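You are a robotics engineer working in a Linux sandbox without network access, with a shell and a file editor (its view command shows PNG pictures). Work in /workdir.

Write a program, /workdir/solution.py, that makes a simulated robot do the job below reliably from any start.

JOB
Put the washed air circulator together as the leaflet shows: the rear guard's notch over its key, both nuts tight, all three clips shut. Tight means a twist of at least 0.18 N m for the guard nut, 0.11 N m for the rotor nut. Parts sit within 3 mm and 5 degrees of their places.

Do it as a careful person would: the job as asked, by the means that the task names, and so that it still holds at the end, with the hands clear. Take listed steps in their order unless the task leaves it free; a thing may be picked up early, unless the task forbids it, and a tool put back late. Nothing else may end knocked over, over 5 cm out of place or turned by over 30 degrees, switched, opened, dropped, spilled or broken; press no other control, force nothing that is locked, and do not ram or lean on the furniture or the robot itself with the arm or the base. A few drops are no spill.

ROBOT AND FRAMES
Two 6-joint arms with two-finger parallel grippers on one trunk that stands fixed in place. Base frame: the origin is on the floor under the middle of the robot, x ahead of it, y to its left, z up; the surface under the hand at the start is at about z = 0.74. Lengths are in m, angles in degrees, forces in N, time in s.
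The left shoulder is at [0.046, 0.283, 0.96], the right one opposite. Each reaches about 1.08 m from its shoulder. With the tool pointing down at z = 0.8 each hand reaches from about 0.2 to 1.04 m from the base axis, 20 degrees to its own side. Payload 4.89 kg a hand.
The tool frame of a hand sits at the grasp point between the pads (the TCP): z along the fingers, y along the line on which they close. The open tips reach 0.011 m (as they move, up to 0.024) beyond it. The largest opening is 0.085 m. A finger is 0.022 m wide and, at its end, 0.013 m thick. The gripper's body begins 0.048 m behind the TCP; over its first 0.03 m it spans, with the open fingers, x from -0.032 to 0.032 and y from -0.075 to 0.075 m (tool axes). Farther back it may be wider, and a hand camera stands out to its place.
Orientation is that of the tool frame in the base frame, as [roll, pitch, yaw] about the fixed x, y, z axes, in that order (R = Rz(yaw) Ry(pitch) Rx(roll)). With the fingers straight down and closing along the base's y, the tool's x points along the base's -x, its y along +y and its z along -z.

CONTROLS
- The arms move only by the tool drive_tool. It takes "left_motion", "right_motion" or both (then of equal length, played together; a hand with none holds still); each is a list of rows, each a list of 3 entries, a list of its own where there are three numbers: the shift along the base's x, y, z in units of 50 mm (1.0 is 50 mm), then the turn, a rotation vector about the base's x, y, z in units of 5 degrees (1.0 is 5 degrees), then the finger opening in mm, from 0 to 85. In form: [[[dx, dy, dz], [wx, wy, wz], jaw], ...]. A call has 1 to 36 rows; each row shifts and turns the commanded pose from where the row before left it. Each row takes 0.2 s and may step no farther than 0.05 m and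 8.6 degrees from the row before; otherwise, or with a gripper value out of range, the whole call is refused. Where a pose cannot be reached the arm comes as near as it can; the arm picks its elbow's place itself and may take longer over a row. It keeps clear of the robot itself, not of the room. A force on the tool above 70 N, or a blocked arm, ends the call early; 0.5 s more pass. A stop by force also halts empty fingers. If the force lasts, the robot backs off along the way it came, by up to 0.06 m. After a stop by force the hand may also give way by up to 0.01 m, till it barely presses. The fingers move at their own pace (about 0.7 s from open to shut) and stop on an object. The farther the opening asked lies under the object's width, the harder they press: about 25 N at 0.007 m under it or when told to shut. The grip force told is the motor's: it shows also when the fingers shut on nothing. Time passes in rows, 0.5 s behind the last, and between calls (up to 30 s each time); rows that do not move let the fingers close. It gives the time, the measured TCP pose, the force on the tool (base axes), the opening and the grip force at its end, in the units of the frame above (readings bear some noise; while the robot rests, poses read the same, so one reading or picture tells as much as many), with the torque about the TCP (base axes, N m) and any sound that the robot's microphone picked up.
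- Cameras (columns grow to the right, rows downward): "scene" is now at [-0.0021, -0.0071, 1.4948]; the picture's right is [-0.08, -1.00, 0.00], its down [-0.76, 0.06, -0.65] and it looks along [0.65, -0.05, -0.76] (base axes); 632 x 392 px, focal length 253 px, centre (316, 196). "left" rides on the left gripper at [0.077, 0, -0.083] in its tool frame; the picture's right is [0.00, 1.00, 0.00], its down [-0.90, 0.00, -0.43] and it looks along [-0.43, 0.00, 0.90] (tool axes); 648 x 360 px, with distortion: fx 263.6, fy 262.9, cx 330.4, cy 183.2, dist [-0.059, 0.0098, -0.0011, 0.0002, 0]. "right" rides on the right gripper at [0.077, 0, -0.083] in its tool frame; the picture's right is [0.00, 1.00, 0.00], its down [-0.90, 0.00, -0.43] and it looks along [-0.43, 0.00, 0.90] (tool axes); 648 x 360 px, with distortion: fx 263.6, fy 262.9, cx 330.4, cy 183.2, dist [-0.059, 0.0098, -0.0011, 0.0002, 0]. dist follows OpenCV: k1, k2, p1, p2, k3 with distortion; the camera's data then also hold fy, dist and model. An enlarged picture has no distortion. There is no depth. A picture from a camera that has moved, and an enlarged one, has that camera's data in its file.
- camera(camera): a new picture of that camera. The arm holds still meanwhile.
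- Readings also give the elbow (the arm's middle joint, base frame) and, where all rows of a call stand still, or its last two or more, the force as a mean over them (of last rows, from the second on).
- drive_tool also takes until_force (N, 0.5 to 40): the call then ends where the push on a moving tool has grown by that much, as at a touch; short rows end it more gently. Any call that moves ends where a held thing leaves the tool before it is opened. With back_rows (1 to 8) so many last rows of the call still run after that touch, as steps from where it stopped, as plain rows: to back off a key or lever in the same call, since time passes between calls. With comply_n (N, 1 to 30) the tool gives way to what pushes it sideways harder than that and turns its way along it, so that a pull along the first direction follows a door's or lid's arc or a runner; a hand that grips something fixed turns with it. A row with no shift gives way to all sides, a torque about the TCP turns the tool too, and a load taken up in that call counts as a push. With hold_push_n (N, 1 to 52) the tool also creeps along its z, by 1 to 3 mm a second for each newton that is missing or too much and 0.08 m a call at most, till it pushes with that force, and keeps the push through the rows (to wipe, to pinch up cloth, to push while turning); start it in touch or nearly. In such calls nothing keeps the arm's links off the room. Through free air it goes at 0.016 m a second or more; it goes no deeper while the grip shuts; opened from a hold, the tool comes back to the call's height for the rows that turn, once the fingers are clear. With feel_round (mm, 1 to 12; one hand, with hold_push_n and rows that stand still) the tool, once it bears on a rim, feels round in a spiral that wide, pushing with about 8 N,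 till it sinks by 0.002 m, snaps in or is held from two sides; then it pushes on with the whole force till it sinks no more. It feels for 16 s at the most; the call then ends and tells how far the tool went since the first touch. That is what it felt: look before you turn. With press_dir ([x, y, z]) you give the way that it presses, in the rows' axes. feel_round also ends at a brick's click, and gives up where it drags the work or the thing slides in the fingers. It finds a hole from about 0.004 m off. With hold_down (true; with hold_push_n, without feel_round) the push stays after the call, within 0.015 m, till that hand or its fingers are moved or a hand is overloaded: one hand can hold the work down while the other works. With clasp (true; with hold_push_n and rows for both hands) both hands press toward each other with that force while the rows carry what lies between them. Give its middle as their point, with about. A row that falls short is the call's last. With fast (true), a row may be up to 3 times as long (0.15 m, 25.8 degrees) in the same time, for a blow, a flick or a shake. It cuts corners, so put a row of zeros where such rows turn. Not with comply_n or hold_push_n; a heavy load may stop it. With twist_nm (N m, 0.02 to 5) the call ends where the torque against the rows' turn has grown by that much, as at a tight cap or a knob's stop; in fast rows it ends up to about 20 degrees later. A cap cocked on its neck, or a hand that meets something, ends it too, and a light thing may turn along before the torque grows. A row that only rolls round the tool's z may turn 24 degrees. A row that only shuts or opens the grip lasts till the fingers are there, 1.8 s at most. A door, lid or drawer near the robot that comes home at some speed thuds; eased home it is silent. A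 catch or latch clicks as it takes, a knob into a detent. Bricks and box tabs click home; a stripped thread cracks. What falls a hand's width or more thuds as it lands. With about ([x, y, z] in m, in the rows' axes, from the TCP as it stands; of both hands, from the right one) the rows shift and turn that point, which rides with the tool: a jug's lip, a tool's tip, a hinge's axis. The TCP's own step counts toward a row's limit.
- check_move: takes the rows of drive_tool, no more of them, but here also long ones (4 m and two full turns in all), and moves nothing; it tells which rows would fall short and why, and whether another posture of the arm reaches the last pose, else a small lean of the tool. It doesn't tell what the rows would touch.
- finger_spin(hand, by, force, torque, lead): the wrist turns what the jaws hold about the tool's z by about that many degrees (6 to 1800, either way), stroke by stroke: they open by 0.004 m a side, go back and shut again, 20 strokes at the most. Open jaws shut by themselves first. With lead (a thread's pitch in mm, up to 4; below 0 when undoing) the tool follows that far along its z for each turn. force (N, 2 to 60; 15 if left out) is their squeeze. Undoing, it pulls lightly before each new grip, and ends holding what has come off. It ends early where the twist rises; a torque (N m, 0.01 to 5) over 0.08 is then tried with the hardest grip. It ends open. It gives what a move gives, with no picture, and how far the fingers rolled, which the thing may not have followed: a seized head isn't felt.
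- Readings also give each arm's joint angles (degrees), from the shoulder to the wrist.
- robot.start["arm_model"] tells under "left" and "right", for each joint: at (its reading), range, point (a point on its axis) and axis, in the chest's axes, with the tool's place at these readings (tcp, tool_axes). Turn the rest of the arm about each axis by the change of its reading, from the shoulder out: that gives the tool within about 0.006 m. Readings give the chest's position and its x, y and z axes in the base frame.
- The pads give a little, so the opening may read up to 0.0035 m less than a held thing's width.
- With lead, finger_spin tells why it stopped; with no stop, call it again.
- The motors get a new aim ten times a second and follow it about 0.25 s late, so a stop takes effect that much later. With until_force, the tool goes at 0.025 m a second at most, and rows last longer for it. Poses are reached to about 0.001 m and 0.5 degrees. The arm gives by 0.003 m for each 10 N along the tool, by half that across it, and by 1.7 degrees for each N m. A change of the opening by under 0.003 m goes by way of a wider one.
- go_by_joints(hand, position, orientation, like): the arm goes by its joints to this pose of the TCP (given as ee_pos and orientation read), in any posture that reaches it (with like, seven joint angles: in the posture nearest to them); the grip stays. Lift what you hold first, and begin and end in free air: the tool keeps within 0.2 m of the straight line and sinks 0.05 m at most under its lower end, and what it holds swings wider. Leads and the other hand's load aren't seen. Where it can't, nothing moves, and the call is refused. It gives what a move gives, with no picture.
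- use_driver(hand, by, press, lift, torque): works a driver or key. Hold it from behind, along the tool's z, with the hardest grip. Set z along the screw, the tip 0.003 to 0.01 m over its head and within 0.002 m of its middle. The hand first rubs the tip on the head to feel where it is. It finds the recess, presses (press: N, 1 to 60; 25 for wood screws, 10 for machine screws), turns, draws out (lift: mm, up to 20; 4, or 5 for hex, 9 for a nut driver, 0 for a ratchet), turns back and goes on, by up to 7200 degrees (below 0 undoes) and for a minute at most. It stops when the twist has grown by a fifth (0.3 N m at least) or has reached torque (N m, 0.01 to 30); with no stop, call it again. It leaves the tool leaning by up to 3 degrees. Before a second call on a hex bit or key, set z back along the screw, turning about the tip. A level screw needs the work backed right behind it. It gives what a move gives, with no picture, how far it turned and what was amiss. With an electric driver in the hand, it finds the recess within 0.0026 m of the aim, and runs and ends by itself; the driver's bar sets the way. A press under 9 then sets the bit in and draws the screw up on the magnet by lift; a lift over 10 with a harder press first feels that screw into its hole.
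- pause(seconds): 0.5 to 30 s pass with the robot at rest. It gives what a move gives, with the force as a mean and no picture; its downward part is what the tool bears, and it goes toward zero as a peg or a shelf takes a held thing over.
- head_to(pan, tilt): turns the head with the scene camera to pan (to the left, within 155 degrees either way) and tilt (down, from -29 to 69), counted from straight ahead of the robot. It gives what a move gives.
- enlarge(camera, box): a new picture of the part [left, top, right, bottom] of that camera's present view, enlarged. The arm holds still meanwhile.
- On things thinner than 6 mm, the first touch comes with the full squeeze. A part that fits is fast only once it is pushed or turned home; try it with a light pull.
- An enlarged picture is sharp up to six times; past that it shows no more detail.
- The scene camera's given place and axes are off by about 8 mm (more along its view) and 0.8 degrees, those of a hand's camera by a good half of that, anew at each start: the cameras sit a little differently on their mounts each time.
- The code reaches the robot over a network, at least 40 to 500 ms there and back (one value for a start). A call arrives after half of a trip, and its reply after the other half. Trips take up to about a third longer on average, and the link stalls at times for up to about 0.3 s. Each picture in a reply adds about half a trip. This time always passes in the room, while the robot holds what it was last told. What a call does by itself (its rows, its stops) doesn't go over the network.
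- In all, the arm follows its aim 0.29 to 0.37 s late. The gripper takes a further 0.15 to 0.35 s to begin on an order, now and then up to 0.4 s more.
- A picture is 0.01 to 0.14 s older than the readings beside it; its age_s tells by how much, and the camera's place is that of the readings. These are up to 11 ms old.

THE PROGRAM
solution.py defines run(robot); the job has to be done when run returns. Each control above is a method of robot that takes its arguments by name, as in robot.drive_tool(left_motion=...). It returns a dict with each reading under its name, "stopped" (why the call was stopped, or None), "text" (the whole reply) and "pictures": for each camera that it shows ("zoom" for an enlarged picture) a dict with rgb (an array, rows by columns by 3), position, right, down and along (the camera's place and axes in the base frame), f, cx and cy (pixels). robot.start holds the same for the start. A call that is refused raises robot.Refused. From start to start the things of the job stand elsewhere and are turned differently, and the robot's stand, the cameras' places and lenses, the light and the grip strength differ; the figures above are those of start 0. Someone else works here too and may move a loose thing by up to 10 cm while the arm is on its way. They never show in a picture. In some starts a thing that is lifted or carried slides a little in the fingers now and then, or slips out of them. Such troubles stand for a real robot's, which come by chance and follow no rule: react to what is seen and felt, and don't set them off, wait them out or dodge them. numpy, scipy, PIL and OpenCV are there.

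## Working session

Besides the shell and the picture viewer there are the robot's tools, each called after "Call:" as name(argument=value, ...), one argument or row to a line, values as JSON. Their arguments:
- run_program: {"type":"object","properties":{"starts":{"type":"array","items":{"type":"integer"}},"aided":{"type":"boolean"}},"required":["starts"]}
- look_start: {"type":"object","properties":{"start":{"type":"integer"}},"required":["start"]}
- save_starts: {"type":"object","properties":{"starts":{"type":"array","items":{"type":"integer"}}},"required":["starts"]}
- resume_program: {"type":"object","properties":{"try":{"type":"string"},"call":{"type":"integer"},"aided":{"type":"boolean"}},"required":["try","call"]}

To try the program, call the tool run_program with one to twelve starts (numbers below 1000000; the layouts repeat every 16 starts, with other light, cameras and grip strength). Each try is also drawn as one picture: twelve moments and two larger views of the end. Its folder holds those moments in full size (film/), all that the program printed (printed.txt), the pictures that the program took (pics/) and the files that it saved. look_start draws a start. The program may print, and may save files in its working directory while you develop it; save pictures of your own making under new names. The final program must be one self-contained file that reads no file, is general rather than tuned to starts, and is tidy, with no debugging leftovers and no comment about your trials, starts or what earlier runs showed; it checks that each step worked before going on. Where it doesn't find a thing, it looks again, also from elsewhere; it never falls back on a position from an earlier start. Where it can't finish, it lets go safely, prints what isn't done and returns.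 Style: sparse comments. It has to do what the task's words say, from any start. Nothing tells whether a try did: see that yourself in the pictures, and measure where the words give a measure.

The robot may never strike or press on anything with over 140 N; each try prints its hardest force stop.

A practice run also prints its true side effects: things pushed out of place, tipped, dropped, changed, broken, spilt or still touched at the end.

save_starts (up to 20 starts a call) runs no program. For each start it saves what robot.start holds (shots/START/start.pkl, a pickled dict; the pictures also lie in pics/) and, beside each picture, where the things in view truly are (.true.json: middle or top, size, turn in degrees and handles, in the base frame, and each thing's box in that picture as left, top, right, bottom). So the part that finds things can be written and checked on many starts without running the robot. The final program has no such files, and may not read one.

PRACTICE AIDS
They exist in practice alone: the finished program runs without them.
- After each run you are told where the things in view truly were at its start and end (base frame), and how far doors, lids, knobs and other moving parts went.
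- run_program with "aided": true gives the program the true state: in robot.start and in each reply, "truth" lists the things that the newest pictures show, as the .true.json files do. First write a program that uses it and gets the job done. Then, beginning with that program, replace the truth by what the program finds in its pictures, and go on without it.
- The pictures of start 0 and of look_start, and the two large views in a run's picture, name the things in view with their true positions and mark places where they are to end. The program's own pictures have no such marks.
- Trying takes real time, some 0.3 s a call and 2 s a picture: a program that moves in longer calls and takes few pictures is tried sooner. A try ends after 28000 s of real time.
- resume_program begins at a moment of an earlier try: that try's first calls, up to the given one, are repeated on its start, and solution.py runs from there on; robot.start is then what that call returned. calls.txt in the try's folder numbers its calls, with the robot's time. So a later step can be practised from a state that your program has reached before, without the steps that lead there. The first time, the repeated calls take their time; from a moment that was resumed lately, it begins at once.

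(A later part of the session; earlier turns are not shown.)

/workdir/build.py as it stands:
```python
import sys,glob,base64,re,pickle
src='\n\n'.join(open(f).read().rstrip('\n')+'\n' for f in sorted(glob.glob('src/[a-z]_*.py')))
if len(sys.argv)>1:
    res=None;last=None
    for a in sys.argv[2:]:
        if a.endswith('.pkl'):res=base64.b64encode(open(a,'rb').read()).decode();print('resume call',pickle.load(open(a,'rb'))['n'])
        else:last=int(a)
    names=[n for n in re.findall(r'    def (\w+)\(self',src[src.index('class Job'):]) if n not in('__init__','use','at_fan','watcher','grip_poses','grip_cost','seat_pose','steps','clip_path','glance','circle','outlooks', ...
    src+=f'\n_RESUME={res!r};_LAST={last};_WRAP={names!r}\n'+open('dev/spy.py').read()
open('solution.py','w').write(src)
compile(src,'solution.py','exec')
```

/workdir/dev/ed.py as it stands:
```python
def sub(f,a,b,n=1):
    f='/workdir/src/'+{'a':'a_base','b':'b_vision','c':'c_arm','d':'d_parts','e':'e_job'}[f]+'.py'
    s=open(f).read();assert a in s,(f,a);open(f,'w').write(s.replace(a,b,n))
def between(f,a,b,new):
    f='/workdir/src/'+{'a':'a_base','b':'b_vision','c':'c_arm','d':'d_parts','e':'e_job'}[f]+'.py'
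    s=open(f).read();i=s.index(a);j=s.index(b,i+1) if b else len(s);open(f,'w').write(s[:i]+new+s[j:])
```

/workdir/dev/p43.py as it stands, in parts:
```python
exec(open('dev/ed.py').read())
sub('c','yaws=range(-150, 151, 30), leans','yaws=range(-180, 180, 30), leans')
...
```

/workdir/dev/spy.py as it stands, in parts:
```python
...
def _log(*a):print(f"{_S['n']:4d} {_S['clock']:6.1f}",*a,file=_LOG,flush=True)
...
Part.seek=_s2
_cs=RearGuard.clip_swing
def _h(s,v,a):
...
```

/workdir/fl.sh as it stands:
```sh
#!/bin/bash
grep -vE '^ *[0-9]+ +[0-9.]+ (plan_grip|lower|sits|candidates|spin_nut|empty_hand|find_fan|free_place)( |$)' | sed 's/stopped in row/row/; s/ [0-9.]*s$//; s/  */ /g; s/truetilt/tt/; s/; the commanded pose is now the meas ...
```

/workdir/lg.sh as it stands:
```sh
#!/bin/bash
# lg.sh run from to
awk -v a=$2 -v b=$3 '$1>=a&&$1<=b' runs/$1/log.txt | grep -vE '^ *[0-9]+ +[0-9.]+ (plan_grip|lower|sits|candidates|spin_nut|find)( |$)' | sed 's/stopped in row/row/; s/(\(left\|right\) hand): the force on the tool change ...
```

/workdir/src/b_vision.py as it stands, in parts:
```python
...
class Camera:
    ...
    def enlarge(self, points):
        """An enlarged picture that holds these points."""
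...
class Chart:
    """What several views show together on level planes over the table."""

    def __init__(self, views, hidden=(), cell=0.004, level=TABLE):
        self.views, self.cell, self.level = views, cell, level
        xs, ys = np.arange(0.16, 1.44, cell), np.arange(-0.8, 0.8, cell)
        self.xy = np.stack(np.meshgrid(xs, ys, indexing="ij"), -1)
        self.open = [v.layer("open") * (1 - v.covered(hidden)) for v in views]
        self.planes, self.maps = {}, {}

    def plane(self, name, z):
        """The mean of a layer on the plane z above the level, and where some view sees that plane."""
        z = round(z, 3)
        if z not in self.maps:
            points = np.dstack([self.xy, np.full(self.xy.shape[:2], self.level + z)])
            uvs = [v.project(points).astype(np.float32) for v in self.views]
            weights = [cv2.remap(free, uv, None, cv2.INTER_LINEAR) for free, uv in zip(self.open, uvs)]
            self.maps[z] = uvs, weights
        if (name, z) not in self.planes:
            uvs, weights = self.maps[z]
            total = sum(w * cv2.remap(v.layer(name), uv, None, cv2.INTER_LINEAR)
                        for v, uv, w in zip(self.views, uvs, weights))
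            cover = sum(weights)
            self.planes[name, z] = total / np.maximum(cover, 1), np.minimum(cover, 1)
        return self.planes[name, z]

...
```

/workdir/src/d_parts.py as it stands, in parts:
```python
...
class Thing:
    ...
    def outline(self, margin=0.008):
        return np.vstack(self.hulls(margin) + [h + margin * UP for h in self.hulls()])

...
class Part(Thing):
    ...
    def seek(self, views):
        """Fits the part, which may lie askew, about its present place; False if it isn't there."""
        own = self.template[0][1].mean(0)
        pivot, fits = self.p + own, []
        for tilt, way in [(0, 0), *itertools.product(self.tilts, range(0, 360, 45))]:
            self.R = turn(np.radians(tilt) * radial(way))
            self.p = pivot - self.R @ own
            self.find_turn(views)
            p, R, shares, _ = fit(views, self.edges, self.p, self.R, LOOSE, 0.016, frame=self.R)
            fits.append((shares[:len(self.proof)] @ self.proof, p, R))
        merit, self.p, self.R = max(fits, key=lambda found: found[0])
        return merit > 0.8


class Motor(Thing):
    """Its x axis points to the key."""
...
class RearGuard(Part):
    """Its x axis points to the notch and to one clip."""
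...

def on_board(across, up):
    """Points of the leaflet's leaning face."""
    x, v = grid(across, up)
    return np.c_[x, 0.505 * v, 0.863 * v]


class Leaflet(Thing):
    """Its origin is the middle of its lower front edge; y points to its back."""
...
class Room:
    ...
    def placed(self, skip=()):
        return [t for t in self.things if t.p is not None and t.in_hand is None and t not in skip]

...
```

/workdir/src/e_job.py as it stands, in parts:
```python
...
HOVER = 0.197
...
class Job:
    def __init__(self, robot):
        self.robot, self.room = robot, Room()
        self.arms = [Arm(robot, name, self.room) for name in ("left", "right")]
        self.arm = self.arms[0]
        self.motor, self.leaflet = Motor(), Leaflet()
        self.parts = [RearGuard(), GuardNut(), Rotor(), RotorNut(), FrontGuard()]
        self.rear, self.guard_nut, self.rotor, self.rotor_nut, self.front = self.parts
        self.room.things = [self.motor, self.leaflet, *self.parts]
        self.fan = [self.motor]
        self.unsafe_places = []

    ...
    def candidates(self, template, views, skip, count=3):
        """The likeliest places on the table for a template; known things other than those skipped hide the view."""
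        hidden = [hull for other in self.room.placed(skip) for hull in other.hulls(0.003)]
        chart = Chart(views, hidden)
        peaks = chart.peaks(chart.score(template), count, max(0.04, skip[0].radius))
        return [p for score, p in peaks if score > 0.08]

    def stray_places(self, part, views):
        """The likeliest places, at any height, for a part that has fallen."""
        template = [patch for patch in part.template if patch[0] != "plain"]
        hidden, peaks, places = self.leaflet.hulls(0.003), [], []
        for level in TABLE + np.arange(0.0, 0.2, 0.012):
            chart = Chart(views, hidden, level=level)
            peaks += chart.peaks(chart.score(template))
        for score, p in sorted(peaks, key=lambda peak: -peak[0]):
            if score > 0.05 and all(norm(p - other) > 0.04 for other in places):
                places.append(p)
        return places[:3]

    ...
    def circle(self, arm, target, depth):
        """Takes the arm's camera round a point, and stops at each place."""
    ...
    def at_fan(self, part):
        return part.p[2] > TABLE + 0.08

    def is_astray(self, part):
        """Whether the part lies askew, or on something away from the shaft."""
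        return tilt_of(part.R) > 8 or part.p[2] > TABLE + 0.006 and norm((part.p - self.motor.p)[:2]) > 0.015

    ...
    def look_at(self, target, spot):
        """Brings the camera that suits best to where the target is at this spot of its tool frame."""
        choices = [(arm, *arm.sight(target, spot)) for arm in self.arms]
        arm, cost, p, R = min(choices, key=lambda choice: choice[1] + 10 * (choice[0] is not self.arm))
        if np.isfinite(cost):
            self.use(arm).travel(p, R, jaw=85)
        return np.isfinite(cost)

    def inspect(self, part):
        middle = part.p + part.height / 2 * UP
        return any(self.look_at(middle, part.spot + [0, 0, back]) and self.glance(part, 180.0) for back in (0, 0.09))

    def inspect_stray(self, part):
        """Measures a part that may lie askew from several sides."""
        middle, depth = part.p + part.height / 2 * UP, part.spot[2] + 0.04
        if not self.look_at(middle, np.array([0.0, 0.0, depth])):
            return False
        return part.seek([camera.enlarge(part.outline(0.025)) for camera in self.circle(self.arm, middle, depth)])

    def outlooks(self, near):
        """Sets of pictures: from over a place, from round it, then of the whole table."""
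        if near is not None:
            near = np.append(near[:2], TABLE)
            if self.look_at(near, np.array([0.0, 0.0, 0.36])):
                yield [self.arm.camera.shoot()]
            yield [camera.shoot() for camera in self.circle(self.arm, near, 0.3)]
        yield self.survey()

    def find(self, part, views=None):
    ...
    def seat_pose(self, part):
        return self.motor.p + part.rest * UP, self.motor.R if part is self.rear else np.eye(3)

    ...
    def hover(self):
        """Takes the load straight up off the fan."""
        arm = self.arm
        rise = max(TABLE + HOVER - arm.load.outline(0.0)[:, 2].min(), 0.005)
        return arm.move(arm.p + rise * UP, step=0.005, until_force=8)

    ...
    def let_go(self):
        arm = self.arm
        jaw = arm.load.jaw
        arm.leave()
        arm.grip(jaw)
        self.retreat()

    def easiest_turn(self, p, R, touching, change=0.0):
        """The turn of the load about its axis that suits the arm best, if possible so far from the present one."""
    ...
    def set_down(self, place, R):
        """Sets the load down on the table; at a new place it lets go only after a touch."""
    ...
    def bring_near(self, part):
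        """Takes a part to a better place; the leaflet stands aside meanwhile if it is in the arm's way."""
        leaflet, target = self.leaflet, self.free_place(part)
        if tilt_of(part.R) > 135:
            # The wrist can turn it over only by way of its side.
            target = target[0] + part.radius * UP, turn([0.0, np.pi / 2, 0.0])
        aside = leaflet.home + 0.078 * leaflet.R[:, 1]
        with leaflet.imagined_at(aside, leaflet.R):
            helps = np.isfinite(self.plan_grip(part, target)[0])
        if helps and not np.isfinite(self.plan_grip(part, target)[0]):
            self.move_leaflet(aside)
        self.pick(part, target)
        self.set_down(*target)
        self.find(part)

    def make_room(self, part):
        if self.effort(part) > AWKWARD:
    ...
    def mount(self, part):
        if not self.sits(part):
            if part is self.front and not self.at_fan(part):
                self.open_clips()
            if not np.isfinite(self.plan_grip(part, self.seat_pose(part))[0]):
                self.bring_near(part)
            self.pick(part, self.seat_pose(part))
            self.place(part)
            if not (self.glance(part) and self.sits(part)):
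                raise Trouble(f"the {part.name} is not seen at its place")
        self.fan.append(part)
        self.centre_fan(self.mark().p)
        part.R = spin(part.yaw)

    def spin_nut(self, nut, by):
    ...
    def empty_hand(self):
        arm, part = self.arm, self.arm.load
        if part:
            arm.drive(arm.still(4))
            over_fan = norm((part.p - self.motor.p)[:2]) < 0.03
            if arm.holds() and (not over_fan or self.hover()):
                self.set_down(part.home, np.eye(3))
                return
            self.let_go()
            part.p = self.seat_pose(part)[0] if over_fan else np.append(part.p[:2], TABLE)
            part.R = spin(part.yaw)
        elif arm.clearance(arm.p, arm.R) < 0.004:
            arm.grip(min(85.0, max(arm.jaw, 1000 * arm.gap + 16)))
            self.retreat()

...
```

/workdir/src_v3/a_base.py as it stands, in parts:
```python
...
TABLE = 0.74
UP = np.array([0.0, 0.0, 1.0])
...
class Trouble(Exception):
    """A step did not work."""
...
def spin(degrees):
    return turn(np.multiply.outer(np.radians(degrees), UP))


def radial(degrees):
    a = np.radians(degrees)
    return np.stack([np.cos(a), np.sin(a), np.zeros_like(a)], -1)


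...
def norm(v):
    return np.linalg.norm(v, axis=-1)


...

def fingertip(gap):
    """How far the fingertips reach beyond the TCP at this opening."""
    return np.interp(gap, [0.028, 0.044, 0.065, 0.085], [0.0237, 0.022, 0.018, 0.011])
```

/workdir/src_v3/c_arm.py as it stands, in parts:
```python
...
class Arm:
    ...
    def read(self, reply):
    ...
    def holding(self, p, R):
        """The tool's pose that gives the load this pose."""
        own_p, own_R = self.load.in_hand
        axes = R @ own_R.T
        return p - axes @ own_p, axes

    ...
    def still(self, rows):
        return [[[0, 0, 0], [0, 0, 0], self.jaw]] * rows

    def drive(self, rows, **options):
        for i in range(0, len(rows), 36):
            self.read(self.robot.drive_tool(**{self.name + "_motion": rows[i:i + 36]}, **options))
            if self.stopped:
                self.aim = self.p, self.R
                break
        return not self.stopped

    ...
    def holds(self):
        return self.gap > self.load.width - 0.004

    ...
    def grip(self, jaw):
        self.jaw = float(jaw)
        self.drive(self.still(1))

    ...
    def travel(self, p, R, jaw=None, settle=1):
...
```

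```bash
cd /workdir; ./lg.sh 041_start89 161 490 190 | grep -v "gauge rear guard ok" | head -90
```

```text
 161 0.0 ===== 9 rotor nut on
 162 585.6 -> sits False
 162 585.6 -> plan left lean 0 cost 5
 162 585.6 -> plan left lean 0 cost 5
 164 593.5 gauge rotor nut FAIL [0] p [867.8 336.4 0. ] moved [0. 0. 0.] tilt 0.0 | err [ 31.8 -36.6 0.5] tt 180
 164 593.5 !! TROUBLE the rotor nut is not where it was
 164 593.5 recover rotor nut
 164 593.5 empty_hand
 164 593.5 find_fan
 166 598.2 -> find_fan True
 168 603.8 gauge rotor nut FAIL [0] p [867.8 336.4 0. ] moved [0. 0. 0.] tilt 0.0 | err [ 31.8 -36.6 0.5] tt 180
 170 606.4 gauge rotor nut FAIL [0] p [867.8 336.4 0. ] moved [0. 0. 0.] tilt 0.0 | err [ 31.8 -36.6 0.5] tt 180
 172 609.0 -> [835.3 371.3 0. ] [1166.5 -300.2 0. ] [ 990.3 -199.8 0. ]
 174 612.2 gauge rotor nut ok [86] p [837.1 371.7 0. ] moved [1.7 0.4 0. ] tilt 0.0 | err [ 1.1 -1.3 0.5] tt 180
 174 612.2 bring_near rotor nut
 174 612.2 free_place rotor nut
 174 612.2 survey
 187 630.5 -> plan left lean 0 cost 0
 187 630.5 -> place [680. 360. 740.]
 187 630.5 -> plan left lean 50 cost 57
 187 630.5 -> plan left lean 50 cost 57
 187 630.5 -> plan left lean 50 cost 57
 190 650.4 gauge rotor nut ok [93] p [835.5 371.1 21. ] moved [-1.5 -0.7 0. ] tilt 180.0 | err [-0.5 -1.9 0.5] tt 180
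 193 657.0 grip 0 gap 26.8
 195 658.8 gauge rotor nut HELD ok [80] p [836.5 370.3 50.6] moved [0.4 0. 0. ] tilt 180.0 | err [-0.5 -1.7 0.1] tt 180
 195 658.8 set_down
 197 664.9 gauge rotor nut HELD ok [78] p [679.6 358.2 46.4] moved [ 0. -0.5 1.8] tilt 90.2 | err [ 0.1 -0.8 0.4] tt 90
 198 668.3 > drive_tool {'until_force': 3} row 12 FORCE's line, as far along as the tool got {} z 0.7662 gap 0.0268 F [-0.5, 0.3, 1.3]
 202 674.5 gauge rotor nut FAIL [61] p [680. 360. 14.5] moved [0. 0. 0.] tilt 90.0 | err [ 1.5 -2. 0.5] tt 86
 204 676.8 gauge rotor nut FAIL [56] p [680. 360. 14.5] moved [0. 0. 0.] tilt 90.0 | err [ 1.5 -2. 0.5] tt 86
 206 679.3 -> [687.5 359.5 0. ] [1235.7 -302.7 0. ] [1157.3 -307.6 0. ]
 208 683.0 gauge rotor nut FAIL [34] p [687.5 359.5 0. ] moved [0. 0. 0.] tilt 0.0 | err [-1.5 -2.5 -3.5] tt 86
 210 685.2 gauge rotor nut FAIL [34] p [687.5 359.5 0. ] moved [0. 0. 0.] tilt 0.0 | err [-1.5 -2.5 -3.5] tt 86
 213 694.3 gauge rotor nut FAIL [0] p [1235.7 -302.7 0. ] moved [0. 0. 0.] tilt 0.0 | err [ 546.7 -664.7 -3.5] tt 86
 215 696.1 gauge rotor nut FAIL [0] p [1157.3 -307.6 0. ] moved [0. 0. 0.] tilt 0.0 | err [ 468.3 -669.6 -3.5] tt 86
 217 698.3 gauge rotor nut FAIL [0] p [1157.3 -307.6 0. ] moved [0. 0. 0.] tilt 0.0 | err [ 468.3 -669.6 -3.5] tt 86
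 225 717.8 -> [688. 361.1 0. ] [1262. 594. 0.] [1264.9 452.6 0. ]
 228 729.2 gauge rotor nut FAIL [36] p [688. 361.1 0. ] moved [0. 0. 0.] tilt 0.0 | err [-1. -0.9 -3.5] tt 86
 230 731.6 gauge rotor nut FAIL [30] p [688. 361.1 0. ] moved [0. 0. 0.] tilt 0.0 | err [-1. -0.9 -3.5] tt 86
 232 736.2 gauge rotor nut FAIL [20] p [1262. 594. 0.] moved [0. 0. 0.] tilt 0.0 | err [573. 232. -3.5] tt 86
 234 741.3 gauge rotor nut FAIL [6] p [1264.9 452.6 0. ] moved [0. 0. 0.] tilt 0.0 | err [575.9 90.6 -3.5] tt 86
 234 741.3 stray_places rotor nut
 234 741.3 -> [688. 361.1 0. ] [431. 92.3 60. ] [506.6 191.7 192. ]
 234 741.3 inspect_stray rotor nut
 245 774.2 seek rotor nut 5 True [688. 361.1 0. ] -> [678.2 360.5 12.8] tilt 85.6 [99.7 2.6 7.6] | err [-0.3 -1.2 -0.4] tt 86
 245 774.2 -> inspect_stray True
 245 774.2 find_fan
 247 785.2 -> find_fan True
 247 785.2 bring_near rotor nut
 247 785.2 free_place rotor nut
 247 785.2 survey
 260 804.2 -> plan left lean 0 cost 0
 260 804.2 -> place [680. 440. 740.]
 260 804.2 -> plan left lean 46 cost 49
 260 804.2 -> plan left lean 46 cost 49
 260 804.2 -> plan left lean 46 cost 49
 263 824.7 gauge rotor nut ok [100] p [677.2 360.4 12.8] moved [-1. -0.2 -0. ] tilt 85.6 | err [-1.3 -1.4 -0.4] tt 86
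 266 831.1 grip 0 gap 26.8
 268 832.9 gauge rotor nut HELD FAIL [65] p [677.8 359.5 43.2] moved [0. 0. 0.] tilt 85.6 | err [-0.7 -0.2 -0. ] tt 86
 268 832.9 set_down
 270 837.6 gauge rotor nut HELD ok [70] p [680.8 440.2 30.5] moved [ 0.1 -0.2 -0. ] tilt 0.2 | err [-0.2 -0.8 -1. ] tt 2
 271 841.2 > drive_tool {'until_force': 3} row 12 FORCE's line, as far along as the tool got {} z 0.7701 gap 0.0268 F [0.0, 0.4, -0.1]
 275 847.0 gauge rotor nut ok [93] p [679.8 438.5 0. ] moved [-0.2 -1.5 0. ] tilt 0.0 | err [-0.2 -0.5 -0.5] tt 0
 275 847.0 find_fan
 277 850.5 -> find_fan True
 277 850.5 -> sits False
 277 850.5 -> plan left lean 0 cost 0
 277 850.5 -> plan left lean 0 cost 0
 279 859.4 gauge rotor nut ok [94] p [679.9 438.7 0. ] moved [0.1 0.2 0. ] tilt 0.0 | err [-0.1 -0.3 -0.5] tt 0
 282 865.4 grip 0 gap 26.8
 284 867.2 gauge rotor nut HELD ok [92] p [680.1 438. 29.6] moved [ 0.2 -0.6 -0.3] tilt 0.0 | err [ 0.1 -1. 0.1] tt 0
 288 875.1 gauge rotor nut HELD ok [90] p [760.1 175.2 197.1] moved [0.1 0.2 0. ] tilt 0.0 | err [ 0.1 -0.8 -0.4] tt 0
 291 880.9 > drive_tool {'until_force': 3} row 6 FORCE's line, as far along as the tool got {} z 0.9336 gap 0.0268 F [0.4, -2.9, 0.3]
 291 880.9 -> lower True
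 294 884.0 gauge rotor nut ok [94] p [759.9 174.1 163.3] moved [ 0.3 -0.2 -0.1] tilt 0.1 | err [-0.1 -0.9 -0.2] tt 0
 294 884.0 -> sits True
 294 884.0 stand_clear
 294 884.0 empty_hand
 294 884.0 move_leaflet
 295 887.8 END
```

```bash
cd /workdir; python3 build.py spy runs/039_start95/state11.pkl
```

```text
resume call 259
```

Call:
resume_program(
  try="039_start95",
  call=284,
  aided=true,
)

```text
start 95: the program ran to its end; ended at 1529 s after 342 calls; force stops 0; side effects: none; picture: runs/042_start95/film.png
truly, at the start (base frame, m): circulator motor middle [0.807, 0.105, 0.824], turned 135.0 degrees; rear wire guard middle [0.777, 0.407, 0.761], turned 46.0 degrees; rotor middle [0.928, -0.152, 0.754], turned -174.0 degrees; front wire guard middle [0.725, -0.176, 0.769], turned 78.0 degrees; guard nut middle [0.96, 0.067, 0.748], turned 140.0 degrees; rotor nut middle [0.984, 0.147, 0.751], turned -40.0 degrees; left guard clip middle [0.68, 0.37, 0.777], turned to -0.0 degrees (shut 90.0, open 0.0); lower guard clip middle [0.861, 0.326, 0.777], turned to -0.0 degrees (shut 90.0, open 0.0)
truly, at the end (base frame, m): circulator motor middle [0.807, 0.105, 0.824], turned 135.0 degrees; rear wire guard middle [0.8, 0.099, 0.866], turned 134.0 degrees; rotor middle [0.806, 0.1, 0.882], turned -152.0 degrees; front wire guard middle [0.683, -0.108, 0.769], turned -164.0 degrees; guard nut middle [0.807, 0.105, 0.856], turned -178.0 degrees; rotor nut middle [0.858, 0.099, 0.861], turned -81.0 degrees
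truly, parts that move: left guard clip turns from 90 (shut) to 0 (open) degrees: -0 at the start, -0 to -0 on the way, -0 at the end; lower guard clip turns from 90 (shut) to 0 (open) degrees: -0 at the start, -0 to -0 on the way, -0 at the end; right guard clip turns from 90 (shut) to 0 (open) degrees: -0 at the start, -0 to -0 on the way, -0 at the end
Looking again, because the left arm was stopped: stopped in row 11 (left hand): the held thing left the tool; the commanded pose is now the measured one.
Looking again, because the fan was not found.
Looking again, because the front guard is not where it was.
Looking again, because the front guard is not where it was.
Looking again, because the front guard is not where it was.
Looking again, because the front guard is not where it was.
Looking again, because the front guard is not where it was.
Looking again, because the front guard is not where it was.
Stopped, because the front guard is not where it was. Not done: front guard on, clips shut.
```

```bash
cd /workdir; ./lg.sh 042_start95 161 690 190 | head -90
```

```text
 259 0.0 ===== 11 front guard on
 260 779.2 -> sits False
 260 779.2 open_clips
 262 780.7 gauge rear guard ok [100 51 15 8 100 100] p [806.8 106.8 105.1] moved [-1.5 0.9 -0. ] tilt 0.0 | err [-0. 1.2 0.1] tt 0 dyaw -0.4
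 262 780.7 swing 120 1 views 40 true [-0.0]
 272 801.5 swing 120 6 views 0 true [-0.0]
 272 801.5 -> plan left lean 5 cost 5
 272 801.5 -> plan left lean 5 cost 5
 274 809.4 gauge front guard ok [82 95] p [ 728.1 -171.8 0. ] moved [3.7 2.7 0. ] tilt 0.0 | err [0.1 1.2 0.5] tt 0
 274 809.4 -> plan left lean 5 cost 5
 276 812.0 gauge front guard ok [85 94] p [ 727.9 -171.6 0. ] moved [-0.2 0.2 0. ] tilt 0.0 | err [-0.1 1.4 0.5] tt 0
 279 818.5 grip 0 gap 42.5
 281 820.3 gauge front guard HELD ok [86 96] p [ 728.2 -170.3 29.9] moved [ 0.8 0.7 -0.5] tilt 0.2 | err [-0.9 1.8 -0.6] tt 0
 283 825.4 gauge rear guard ok [70 66 0 0 92 71] p [808.3 107.1 105.1] moved [ 1.5 0.4 -0. ] tilt 0.0 | err [1.5 1.5 0.1] tt 0 dyaw -0.1
 284 828.8 > drive_tool {} row 11 (left hand): the held thing left the tool; the commanded pose is now the measured one {} z 1.0141 gap 0.0002 F [-1.5, -0.3, 0.2]
 284 828.8 !! TROUBLE the left arm was stopped: row 11 (left hand): the held thing left the tool; the commanded pose is now the measured one
 284 828.8 recover front guard
 284 828.8 empty_hand
 287 833.9 find_fan
 289 835.5 gauge rear guard FAIL [65 23 15 8 61 33] p [808.3 107.1 105.1] moved [0. 0. 0.] tilt 0.0 | err [1.5 1.5 0.1] tt 0 dyaw -0.1
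 291 838.5 ->
 301 859.3 -> [1163.8 -474.8 0. ] [1197.7 -543.3 0. ] [1118.6 -552. 0. ]
 304 869.8 gauge rear guard FAIL [ 4 0 1 16 0 19] p [1163.8 -474.8 105.1] moved [0. 0. 0.] tilt 0.0 | err [ 356.9 -580.3 0.1] tt 0 dyaw -0.1
 306 872.0 gauge rear guard FAIL [13 2 2 0 28 4] p [1197.7 -543.3 105.1] moved [0. 0. 0.] tilt 0.0 | err [ 390.8 -648.9 0.1] tt 0 dyaw -0.1
 308 874.3 gauge rear guard FAIL [ 2 2 5 18 9 9] p [1118.6 -552. 105.1] moved [0. 0. 0.] tilt 0.0 | err [ 311.7 -657.6 0.1] tt 0 dyaw -0.1
 308 874.3 survey
 321 893.6 -> [810.4 112.8 0. ]
 324 901.0 gauge rear guard FAIL [54 26 19 14 33 47] p [810.4 112.8 105.1] moved [0. 0. 0.] tilt 0.0 | err [3.6 7.2 0.1] tt 0 dyaw -0.1
 324 901.0 -> find_fan False
 326 905.2 gauge front guard FAIL [ 5 30] p [775.2 88.1 0. ] moved [0. 0. 0.] tilt 0.0 | err [ 16.2 27.1 -145.5] tt 41
 328 908.8 gauge front guard FAIL [ 2 18] p [775.2 88.1 0. ] moved [0. 0. 0.] tilt 0.0 | err [ 92.2 196.1 -0.5] tt 179
 330 911.2 -> [ 666.1 -100.4 0. ]
 332 914.1 gauge front guard FAIL [ 5 23] p [ 666.1 -100.4 0. ] moved [0. 0. 0.] tilt 0.0 | err [-16.9 7.6 0.5] tt 180
 334 916.2 gauge front guard FAIL [ 6 29] p [ 666.1 -100.4 0. ] moved [0. 0. 0.] tilt 0.0 | err [-16.9 7.6 0.5] tt 180
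 344 936.4 -> [671.7 -87.3 0. ]
 346 940.0 gauge front guard FAIL [18 2] p [671.7 -87.3 0. ] moved [0. 0. 0.] tilt 0.0 | err [-11.3 20.7 0.5] tt 180
 348 942.1 gauge front guard FAIL [22 2] p [671.7 -87.3 0. ] moved [0. 0. 0.] tilt 0.0 | err [-11.3 20.7 0.5] tt 180
 348 942.1 stray_places front guard
 348 942.1 -> [1326. -796.8 84. ] [1286. -724. 96.] [1056.1 -738.4 84. ]
 348 942.1 inspect_stray front guard
 348 942.1 -> inspect_stray False
 348 942.1 inspect_stray front guard
 348 942.1 -> inspect_stray False
 348 942.1 inspect_stray front guard
 360 976.7 seek front guard 5 False [1056.1 -738.4 84. ] -> [1047.2 -726.2 84.1] tilt 14.6 [ 13.9 -21. 96.8] | err [ 368.2 -624.4 83.7] tt 180
 360 976.7 -> inspect_stray False
 360 976.7 survey
 373 1001.7 -> [ 680. -105.2 0. ]
 376 1009.2 gauge front guard FAIL [ 8 30] p [ 680. -105.2 0. ] moved [0. 0. 0.] tilt 0.0 | err [-3. 2.8 0.5] tt 180
 378 1011.5 gauge front guard FAIL [12 31] p [ 680. -105.2 0. ] moved [0. 0. 0.] tilt 0.0 | err [-3. 2.8 0.5] tt 180
 378 1011.5 stray_places front guard
 378 1011.5 -> [ 680. -105.2 0. ] [757.6 16.2 60. ] [744.2 71.1 0. ]
 378 1011.5 inspect_stray front guard
 389 1044.1 seek front guard 5 True [ 680. -105.2 0. ] -> [ 684.3 -102.9 -37.4] tilt 5.4 [-0.7 -9.3 99.6] | err [ 1.1 2.4 -37. ] tt 180
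 389 1044.1 -> inspect_stray True
 389 1044.1 !! TROUBLE the fan was not found
 389 1044.1 recover front guard
 389 1044.1 empty_hand
 389 1044.1 find_fan
 392 1059.8 gauge rear guard ok [100 65 5 0 100 100] p [807.1 106.5 105.1] moved [-1.2 -0.6 -0. ] tilt 0.0 | err [0.2 1. 0.1] tt 0 dyaw -0.4
 392 1059.8 -> find_fan True
 394 1063.3 gauge front guard ok [ 9 75] p [ 683.2 -102.4 -37.4] moved [-1.1 0.4 -0. ] tilt 5.4 | err [ 0. 2.8 -37. ] tt 180
 394 1063.3 -> sits False
 394 1063.3 open_clips
 396 1066.6 gauge rear guard ok [100 65 8 0 100 95] p [806.9 106.4 105.1] moved [-0.2 -0.1 -0. ] tilt 0.0 | err [0. 0.9 0.1] tt 0 dyaw -0.4
 396 1066.6 swing 0 1 views 30 true [-0.0]
 406 1090.5 swing 0 6 views 10 true [-0.0]
 406 1090.5 -> plan left lean 5 cost 0
 406 1090.5 -> plan left lean 5 cost 0
 408 1098.8 gauge front guard FAIL [ 6 63] p [ 683.2 -102.4 -37.4] moved [0. 0. 0.] tilt 5.4 | err [ 0. 2.8 -37. ] tt 180
 408 1098.8 !! TROUBLE the front guard is not where it was
 408 1098.8 recover front guard
 408 1098.8 empty_hand
 408 1098.8 find_fan
 410 1103.8 gauge rear guard ok [100 50 19 10 100 100] p [807.1 107.1 105.1] moved [ 0.2 0.6 -0. ] tilt 0.0 | err [0.2 1.5 0.1] tt 0 dyaw -0.4
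 410 1103.8 -> find_fan True
 412 1107.3 gauge front guard FAIL [11 69] p [ 683.2 -102.4 -37.4] moved [0. 0. 0.] tilt 5.4 | err [ 0. 2.8 -37. ] tt 180
 414 1109.4 gauge front guard ok [ 6 80] p [ 684.1 -102.5 -37.4] moved [ 0.9 -0.1 -0. ] tilt 5.4 | err [ 0.9 2.7 -37. ] tt 180
 414 1109.4 -> sits False
 414 1109.4 open_clips
 416 1112.5 gauge rear guard ok [ 98 48 16 8 100 100] p [806.8 107.1 105.1] moved [-0.2 0.1 -0. ] tilt 0.0 | err [-0. 1.6 0.1] tt 0 dyaw -0.4
 416 1112.5 swing 120 1 views 40 true [-0.0]
 426 1133.6 swing 120 6 views 0 true [-0.0]
 426 1133.6 -> plan left lean 5 cost 0
 426 1133.6 -> plan left lean 5 cost 0
 428 1141.8 gauge front guard FAIL [ 3 65] p [ 684.1 -102.5 -37.4] moved [0. 0. 0.] tilt 5.4 | err [ 0.9 2.7 -37. ] tt 180
 428 1141.8 !! TROUBLE the front guard is not where it was
 428 1141.8 recover front guard
 428 1141.8 empty_hand
 428 1141.8 find_fan
```

```bash
cd /workdir; cat > /tmp/e.py <<'E'
exec(open('dev/ed.py').read())
sub('b','''cell=0.004, level=TABLE):
        self.views, self.cell, self.level = views, cell, level''','''cell=0.004, level=TABLE, witnesses=1):
        self.views, self.cell, self.level, self.witnesses = views, cell, level, witnesses''')
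sub('b','total / np.maximum(cover, 1), np.minimum','total / np.maximum(cover, self.witnesses), np.minimum')
sub('e','Chart(views, hidden, level=level)','Chart(views, hidden, level=level, witnesses=2.5)')
sub('d','''            fits.append((shares[:len(self.proof)] @ self.proof, p, R))
''','''            sunk = p[2] + min(0.0, self.height * R[2, 2]) < TABLE - 0.008
            fits.append((0.0 if sunk else shares[:len(self.proof)] @ self.proof, p, R))
''')
sub('d','''def on_board(''','''class Hazard(Thing):
    """The space in which a part that fell on the fan may be lying."""
    solids = [(0, 0, 0.15, 0, 0.25)]


def on_board(''')
sub('e','''        self.motor, self.leaflet = Motor(), Leaflet()''','''        self.motor, self.leaflet, self.hazard = Motor(), Leaflet(), Hazard()''')
sub('e','[self.motor, self.leaflet, *self.parts]','[self.motor, self.leaflet, *self.parts, self.hazard]')
sub('e','self.room.placed(skip) for hull','self.room.placed([*skip, self.hazard]) for hull')
between('e','''        middle, depth = part.p + part.height / 2 * UP, part.spot[2] + 0.04''','''    def outlooks''','''        middle = part.p + part.height / 2 * UP
        depth = max(part.spot[2] + 0.04, 0.0 if self.hazard.p is None else TABLE + 0.32 - middle[2])
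        if not self.look_at(middle, np.array([0.0, 0.0, depth])):
            return False
        found = part.seek([camera.enlarge(part.outline(0.025)) for camera in self.circle(self.arm, middle, depth)])
        if not self.at_fan(part) and not self.is_astray(part):
            part.p, part.R = on_table(part.p), spin(part.yaw)
        return found

''')
sub('a','''def fingertip(''','''def on_table(p):
    return np.append(p[:2], TABLE)


def fingertip(''')
sub('e','near = np.append(near[:2], TABLE)','near = on_table(near)')
between('e','''            over_fan = norm((part.p - self.motor.p)[:2]) < 0.03''','''            part.R = spin(part.yaw)
        elif''','''            off_shaft = norm((part.p - self.motor.p)[:2])
            if arm.holds() and (off_shaft > 0.03 or self.hover()):
                self.set_down(part.home, np.eye(3))
                return
            self.let_go()
            if self.at_fan(part) and off_shaft < part.radius + 0.11:
                self.hazard.p = on_table(part.p)
            part.p = on_table(part.p) if off_shaft > 0.03 else self.seat_pose(part)[0]
''')
sub('e','''            self.find(part)
        for _ in range(3):''','''            self.find(part)
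        self.hazard.p = None
        for _ in range(3):''')
E
python3 /tmp/e.py; python3 - <<'E'
s=open('dev/spy.py').read()
s=s.replace("_cs=RearGuard.clip_swing","""_pl=Job.place
def _p2(job,part):
    global TRIES
    if not _DROPS:return _pl(job,part)
    TRIES=9+len(_DROPS)
    r,a=_DROPS.pop(0);arm=job.arm;seat,R=job.seat_pose(part);R=R if part is job.rear else job.easiest_turn(seat,R,job.fan)
    _log('#### DROP',r,a);arm.travel(*arm.holding(job.motor.p+HOVER*UP+r/1e3*radial(a),R))
    arm.grip(part.jaw+8);arm.drive(arm.still(3));arm.grip(0);raise Trouble('dropped on purpose')
Job.place=_p2
_cs=RearGuard.clip_swing""",1)
open('dev/spy.py','w').write(s)
s=open('build.py').read().replace("res=None;","res=None;drops=[];").replace("        else:last","        elif '@' in a:drops.append(tuple(map(float,a.split('@'))))\n        else:last").replace("_LAST={last};","_LAST={last};_DROPS={drops};")
open('build.py','w').write(s)
E
python3 build.py spy runs/039_start92/state11.pkl 45@200 25@90 60@30 80@180
```

```text
resume call 188
```

Call:
resume_program(
  try="039_start92",
  call=188,
  aided=true,
)

```text
start 92: the program ran to its end; ended at 1923 s after 523 calls; force stops 0; side effects: deskfan front on the floor; picture: runs/043_start92/film.png
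truly, at the start (base frame, m): circulator motor middle [0.712, 0.175, 0.824], turned 172.0 degrees; rear wire guard middle [0.791, 0.532, 0.761], turned -164.0 degrees; rotor middle [0.95, -0.091, 0.754], turned -147.0 degrees; front wire guard middle [0.734, -0.035, 0.769], turned -86.0 degrees; guard nut middle [0.858, 0.265, 0.748], turned 80.0 degrees; rotor nut middle [0.774, 0.296, 0.751], turned -144.0 degrees; right guard clip middle [0.713, 0.463, 0.777], turned to -0.0 degrees (shut 90.0, open 0.0)
truly, at the end (base frame, m): circulator motor middle [0.711, 0.174, 0.824], turned 171.0 degrees; rear wire guard middle [0.71, 0.166, 0.866], turned 171.0 degrees; rotor middle [0.713, 0.17, 0.882], turned -126.0 degrees; front wire guard middle [0.434, 0.012, 0.029], turned 8.0 degrees; guard nut middle [0.711, 0.174, 0.856], turned -180.0 degrees; rotor nut middle [0.711, 0.174, 0.907], turned -31.0 degrees; lower guard clip middle [0.727, 0.269, 0.892], turned to 90.0 degrees (shut 90.0, open 0.0); right guard clip middle [0.623, 0.142, 0.892], turned to 90.0 degrees (shut 90.0, open 0.0)
truly, parts that move: right guard clip turns from 90 (shut) to 0 (open) degrees: -0 at the start, -0 to 90 on the way, 90 at the end; left guard clip turns from 90 (shut) to 0 (open) degrees: -0 at the start, -0 to 90 on the way, 90 at the end; lower guard clip turns from 90 (shut) to 0 (open) degrees: -0 at the start, -0 to 90 on the way, 90 at the end
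Looking again, because dropped on purpose.
Looking again, because dropped on purpose.
Looking again, because the hand met something at the front guard.
Looking again, because dropped on purpose.
Looking again, because dropped on purpose.
Looking again, because the front guard was not found.
Looking again, because the front guard was not found.
Looking again, because the front guard was not found.
Looking again, because the front guard was not found.
Looking again, because a clip is out of reach.
The air circulator is assembled.
```

```bash
cd /workdir; cat > dr.sh <<'E'
#!/bin/bash
grep -E "####|TROUBLE|seek|Traceback|Error|heard|bring_near|gauge $2|-> \[|swing_clip|END|lower F" runs/$1/log.txt | grep -vE "HELD ok|click" | sed 's/moved \[[^]]*\] //' | ./fl.sh ${4:-150} | head -${3:-70}
E
chmod +x dr.sh; ./dr.sh 043_start92 "front guard"
```

```text
 203 746.9 gauge front guard ok [100 95] p [733.2 -35.2 0. ] tilt 0.0 | err [-0.8 -0.2 0.5] tt 0
 208 755.0 #### DROP 45.0 200.0
 213 771.9 !! TROUBLE dropped on purpose
 220 783.9 gauge front guard FAIL [11 13] p [670.3 159.9 0. ] tilt 0.0 | err [ 85.3 23.9 -39.5] tt 86
 222 788.0 -> [569.1 130.9 0. ]
 224 792.6 gauge front guard FAIL [ 5 37] p [569.1 130.9 0. ] tilt 0.0 | err [-15.9 -5.1 -39.5] tt 86
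 226 798.2 gauge front guard FAIL [ 5 15] p [569.1 130.9 0. ] tilt 0.0 | err [-15.9 -5.1 -39.5] tt 86
 236 825.7 -> [571.4 134.9 0. ]
 238 832.1 gauge front guard FAIL [ 4 37] p [571.4 134.9 0. ] tilt 0.0 | err [-13.6 -1.1 -39.5] tt 86
 240 837.5 gauge front guard FAIL [ 6 19] p [571.4 134.9 0. ] tilt 0.0 | err [-13.6 -1.1 -39.5] tt 86
 240 837.5 -> [564. 136. 24.] [708.3 140.6 0. ] [1247.2 -783.2 84. ]
 251 862.9 seek front guard 5 True [564. 136. 24.] -> [615.5 135.4 67. ] tilt 86.2 [-99.8 0.4 6.6] | err [ 1. -0.4 -0. ] tt 86
 251 862.9 bring_near front guard
 267 899.8 gauge front guard ok [35 68] p [616.1 135.7 67. ] tilt 86.2 | err [ 1.7 -0.2 -0. ] tt 86
 280 930.1 gauge front guard ok [100 94] p [720.7 520.5 0. ] tilt 0.0 | err [-0.3 -0.5 0.5] tt 0
 286 942.8 gauge front guard ok [98 95] p [720.5 520.4 0. ] tilt 0.0 | err [-0.5 -0.6 0.5] tt 0
 291 951.0 #### DROP 25.0 90.0
 295 963.5 !! TROUBLE dropped on purpose
 300 969.8 gauge front guard ok [47 75] p [709.4 178.5 140.7] tilt 9.2 | err [ 0.7 -4.2 -5.2] tt 3
 300 969.8 bring_near front guard
 316 998.8 gauge front guard ok [37 76] p [711.4 178.9 138.8] tilt 6.7 | err [ 1.9 -4.7 -6.9] tt 3
 318 1003.2 !! TROUBLE the hand met something at the front guard
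 320 1006.9 gauge front guard ok [33 73] p [711.4 176.3 136.5] tilt 6.8 | err [ 1.1 -4.5 -8.2] tt 5
 322 1013.3 gauge front guard ok [50 76] p [710.2 177.2 139.8] tilt 7.3 | err [-0.3 -3. -4.9] tt 5
 324 1018.6 gauge front guard ok [19 84] p [708.4 178.1 143. ] tilt 5.3 | err [-2.5 -3.1 -1.6] tt 5
 326 1021.5 gauge front guard ok [19 87] p [707.9 178.4 144.5] tilt 5.9 | err [-2.7 -2.7 -0.2] tt 5
 331 1031.2 #### DROP 60.0 30.0
 335 1038.1 !! TROUBLE dropped on purpose
 342 1049.2 gauge front guard FAIL [ 2 16] p [762.4 206.6 0. ] tilt 0.0 | err [ 13.4 0.6 -148.5] tt 3
 344 1054.2 -> [908. -31.2 0. ]
 347 1062.4 gauge front guard FAIL [0 0] p [908. -31.2 0. ] tilt 0.0 | err [ 159. -237.2 -148.5] tt 3
 349 1064.4 gauge front guard FAIL [0 0] p [908. -31.2 0. ] tilt 0.0 | err [ 159. -237.2 -148.5] tt 3
 359 1088.1 -> [882.2 794.5 0. ]
 362 1100.3 gauge front guard FAIL [2 0] p [882.2 794.5 0. ] tilt 0.0 | err [ 133.2 588.5 -148.5] tt 3
 364 1102.3 gauge front guard FAIL [2 0] p [882.2 794.5 0. ] tilt 0.0 | err [ 133.2 588.5 -148.5] tt 3
 364 1102.3 -> [745.5 204.3 144. ] [686.6 415.4 108. ] [747.1 162.2 144. ]
 375 1131.6 seek front guard 5 True [745.5 204.3 144. ] -> [750. 207.2 147.7] tilt 3.1 [-4.1 -3.7 99.8] | err [-0.2 0.1 -0.9] tt 3
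 375 1131.6 bring_near front guard
 391 1164.2 gauge front guard ok [100 77] p [749.4 207.3 148.5] tilt 3.1 | err [-0.7 0.3 -0.1] tt 3
 403 1189.0 gauge front guard ok [100 90] p [719. 520.3 0. ] tilt 0.0 | err [ 0. -0.7 0.5] tt 0
 419 1220.8 gauge front guard ok [98 95] p [718.8 520.1 0. ] tilt 0.0 | err [-0.2 -0.9 0.5] tt 0
 424 1228.8 #### DROP 80.0 180.0
 426 1238.7 > {} None {'heard': 'thud'} z 1.0069 gap 0.0688 F [-0.2, -0.3, 0.5]
 428 1241.8 !! TROUBLE dropped on purpose
 435 1251.8 gauge front guard FAIL [ 1 13] p [630.7 172.7 0. ] tilt 0.0 | err [196.7 160.7 740.5] tt 180
 447 1277.3 -> [630.4 180.9 12. ] [627. 162.8 48. ] [751.6 162.5 0. ]
 458 1307.6 seek front guard 5 False [630.4 180.9 12. ] -> [644.6 202.7 5.2] tilt 25.1 [ 3.4 -42.3 90.6] | err [211.6 178.2 742.9] tt 180
 469 1339.2 seek front guard 5 False [627. 162.8 48. ] -> [610.4 183.1 57.9] tilt 36.7 [ 39.9 -44.4 80.2] | err [188.2 158. 792.5] tt 180
 481 1377.1 seek front guard 5 False [751.6 162.5 0. ] -> [732.2 156.4 -2.2] tilt 28.2 [32.9 33.8 88.2] | err [307.9 154.4 734.8] tt 180
 494 1402.3 -> [686.2 67.3 72. ] [636.4 23.6 156. ] [655.1 39.3 120. ]
 506 1437.2 seek front guard 5 False [686.2 67.3 72. ] -> [686. 61.2 72.6] tilt 22.9 [25.4 29.5 92.1] | err [259.5 57.9 810.7] tt 180
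 517 1465.6 seek front guard 5 False [636.4 23.6 156. ] -> [637.7 26.9 169.5] tilt 25.0 [-13.2 -40.2 90.6] | err [199.8 3.1 907.2] tt 180
 528 1495.1 seek front guard 5 False [655.1 39.3 120. ] -> [647.6 62.4 116.4] tilt 33.9 [ 46.8 -30.2 83. ] | err [227.4 41.5 851.9] tt 180
 528 1495.1 !! TROUBLE the front guard was not found
 544 1527.5 -> [686.5 67.5 72. ] [633.9 23.6 156. ] [653.3 39.2 120. ]
 556 1560.6 seek front guard 5 False [686.5 67.5 72. ] -> [704.3 72.2 66.5] tilt 13.5 [-21.8 8.1 97.2] | err [263.9 62.6 806.2] tt 180
 567 1589.3 seek front guard 5 False [633.9 23.6 156. ] -> [623.2 24.2 156. ] tilt 16.5 [23.8 15.4 95.9] | err [196.2 16.7 895.3] tt 180
 578 1617.5 seek front guard 5 False [653.3 39.2 120. ] -> [628.2 63.5 139.1] tilt 28.6 [ 30.2 -37.2 87.8] | err [203.1 40.6 876. ] tt 180
 578 1617.5 !! TROUBLE the front guard was not found
 593 1643.6 -> [690.6 67.1 72. ] [638.9 27.7 144. ] [663.8 45.1 108. ]
 605 1675.5 seek front guard 5 False [690.6 67.1 72. ] -> [691.9 113.7 102.5] tilt 48.9 [ 6.5 -75.1 65.7] | err [259.8 79.6 832.9] tt 180
 616 1704.4 seek front guard 5 False [638.9 27.7 144. ] -> [612.2 30.6 156. ] tilt 27.5 [46.2 1.8 88.7] | err [191.8 19.2 893.1] tt 180
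 627 1732.6 seek front guard 5 False [663.8 45.1 108. ] -> [648.4 71.2 115.1] tilt 30.8 [ 44.6 -25. 85.9] | err [227.6 51.9 851.4] tt 180
 627 1732.6 !! TROUBLE the front guard was not found
 642 1758.3 -> [685.2 68.3 72. ] [644.4 149.6 0. ] [638.8 30.8 144. ]
 654 1791.2 seek front guard 5 False [685.2 68.3 72. ] -> [713.6 103.8 89.2] tilt 39.9 [-27.8 -57.9 76.7] | err [271.4 74.8 822.8] tt 180
 665 1822.3 seek front guard 5 False [644.4 149.6 0. ] -> [653.3 135.4 1.1] tilt 13.5 [-0.2 23.4 97.2] | err [219.3 130.3 740.7] tt 180
 676 1850.8 seek front guard 5 False [638.8 30.8 144. ] -> [610.7 30.9 156.8] tilt 26.8 [45. 1.8 89.3] | err [189.9 19.4 894.1] tt 180
 676 1850.8 !! TROUBLE the front guard was not found
 679 1859.4 swing_clip 0 88
```

```bash
cd /workdir; ./lg.sh 043_start92 676 682 170; python3 - <<'E'
import glob,re,collections,numpy as np
S=collections.defaultdict(list)
for f in sorted(glob.glob('runs/03[5-9]*/log.txt')+glob.glob('runs/02[78]*/log.txt')):
    for l in open(f):
        m=re.search(r'gauge (motor|rear guard|guard nut|rotor nut|rotor|front guard) +(HELD)? *(ok|FAIL) \[([^\]]*)\] p \[([^\]]*)\].*err \[([^\]]*)\]',l)
        if m and np.linalg.norm([float(x) for x in m[6].split()])<4 and (m[3]=='ok' or m[1]!='rotor'):
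            S[m[1],m[2],float(m[5].split()[2])>80].append([int(x) for x in m[4].split()][:2])
for k,v in sorted(S.items(),key=str):
    v=np.array(v);print(k,len(v),np.percentile(v,[0,2,10],axis=0).T.round().tolist())
E
```

```text
 676 1850.8 seek front guard 5 False [638.8 30.8 144. ] -> [610.7 30.9 156.8] tilt 26.8 [45. 1.8 89.3] | err [189.9 19.4 894.1] tt 180
 676 1850.8 -> inspect_stray False
 676 1850.8 !! TROUBLE the front guard was not found
 676 1850.8 ===== 12 clips shut
 679 1859.4 gauge rear guard ok [100 47 22 0 95 100] p [711.8 174.6 105. ] moved [ 0.5 0.2 -0. ] tilt 0.0 | err [-5.6 14.6 0. ] tt 0 dyaw -120.0
 679 1859.4 swing_clip 0 88
 679 1859.4 !! TROUBLE a clip is out of reach
 679 1859.4 recover
 679 1859.4 empty_hand
 679 1859.4 find_fan
 681 1861.2 gauge rear guard ok [100 51 18 0 100 100] p [711.7 174.5 105. ] moved [-0.1 -0.1 -0. ] tilt 0.0 | err [-5.7 14.5 0. ] tt 0 dyaw -120.0
 681 1861.2 -> find_fan True
('front guard', 'HELD', False) 38 [[43.0, 44.0, 50.0], [46.0, 46.0, 53.0]]
('front guard', 'HELD', True) 70 [[38.0, 42.0, 50.0], [46.0, 47.0, 50.0]]
('front guard', None, False) 90 [[61.0, 67.0, 81.0], [59.0, 85.0, 88.0]]
('front guard', None, True) 158 [[47.0, 58.0, 83.0], [72.0, 75.0, 81.0]]
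('guard nut', 'HELD', False) 44 [[82.0, 82.0, 86.0], [91.0, 94.0, 97.0]]
('guard nut', 'HELD', True) 70 [[76.0, 77.0, 84.0], [86.0, 87.0, 93.0]]
('guard nut', None, False) 90 [[58.0, 65.0, 66.0], [77.0, 82.0, 88.0]]
('guard nut', None, True) 246 [[70.0, 73.0, 76.0], [79.0, 83.0, 86.0]]
('motor', None, False) 50 [[63.0, 65.0, 68.0], [47.0, 50.0, 64.0]]
('rear guard', 'HELD', False) 36 [[76.0, 76.0, 80.0], [60.0, 63.0, 66.0]]
('rear guard', 'HELD', True) 144 [[62.0, 64.0, 70.0], [30.0, 36.0, 42.0]]
('rear guard', None, False) 72 [[57.0, 74.0, 83.0], [58.0, 62.0, 71.0]]
('rear guard', None, True) 244 [[23.0, 31.0, 76.0], [11.0, 15.0, 41.0]]
('rotor nut', 'HELD', False) 44 [[51.0, 54.0, 61.0]]
('rotor nut', 'HELD', True) 37 [[48.0, 53.0, 59.0]]
('rotor nut', None, False) 104 [[40.0, 41.0, 68.0]]
('rotor nut', None, True) 231 [[81.0, 91.0, 93.0]]
('rotor', 'HELD', False) 49 [[55.0, 55.0, 71.0], [91.0, 95.0, 100.0]]
('rotor', 'HELD', True) 35 [[83.0, 83.0, 85.0], [100.0, 100.0, 100.0]]
('rotor', None, False) 91 [[66.0, 84.0, 92.0], [29.0, 100.0, 100.0]]
('rotor', None, True) 35 [[82.0, 84.0, 93.0], [4.0, 18.0, 28.0]]
```

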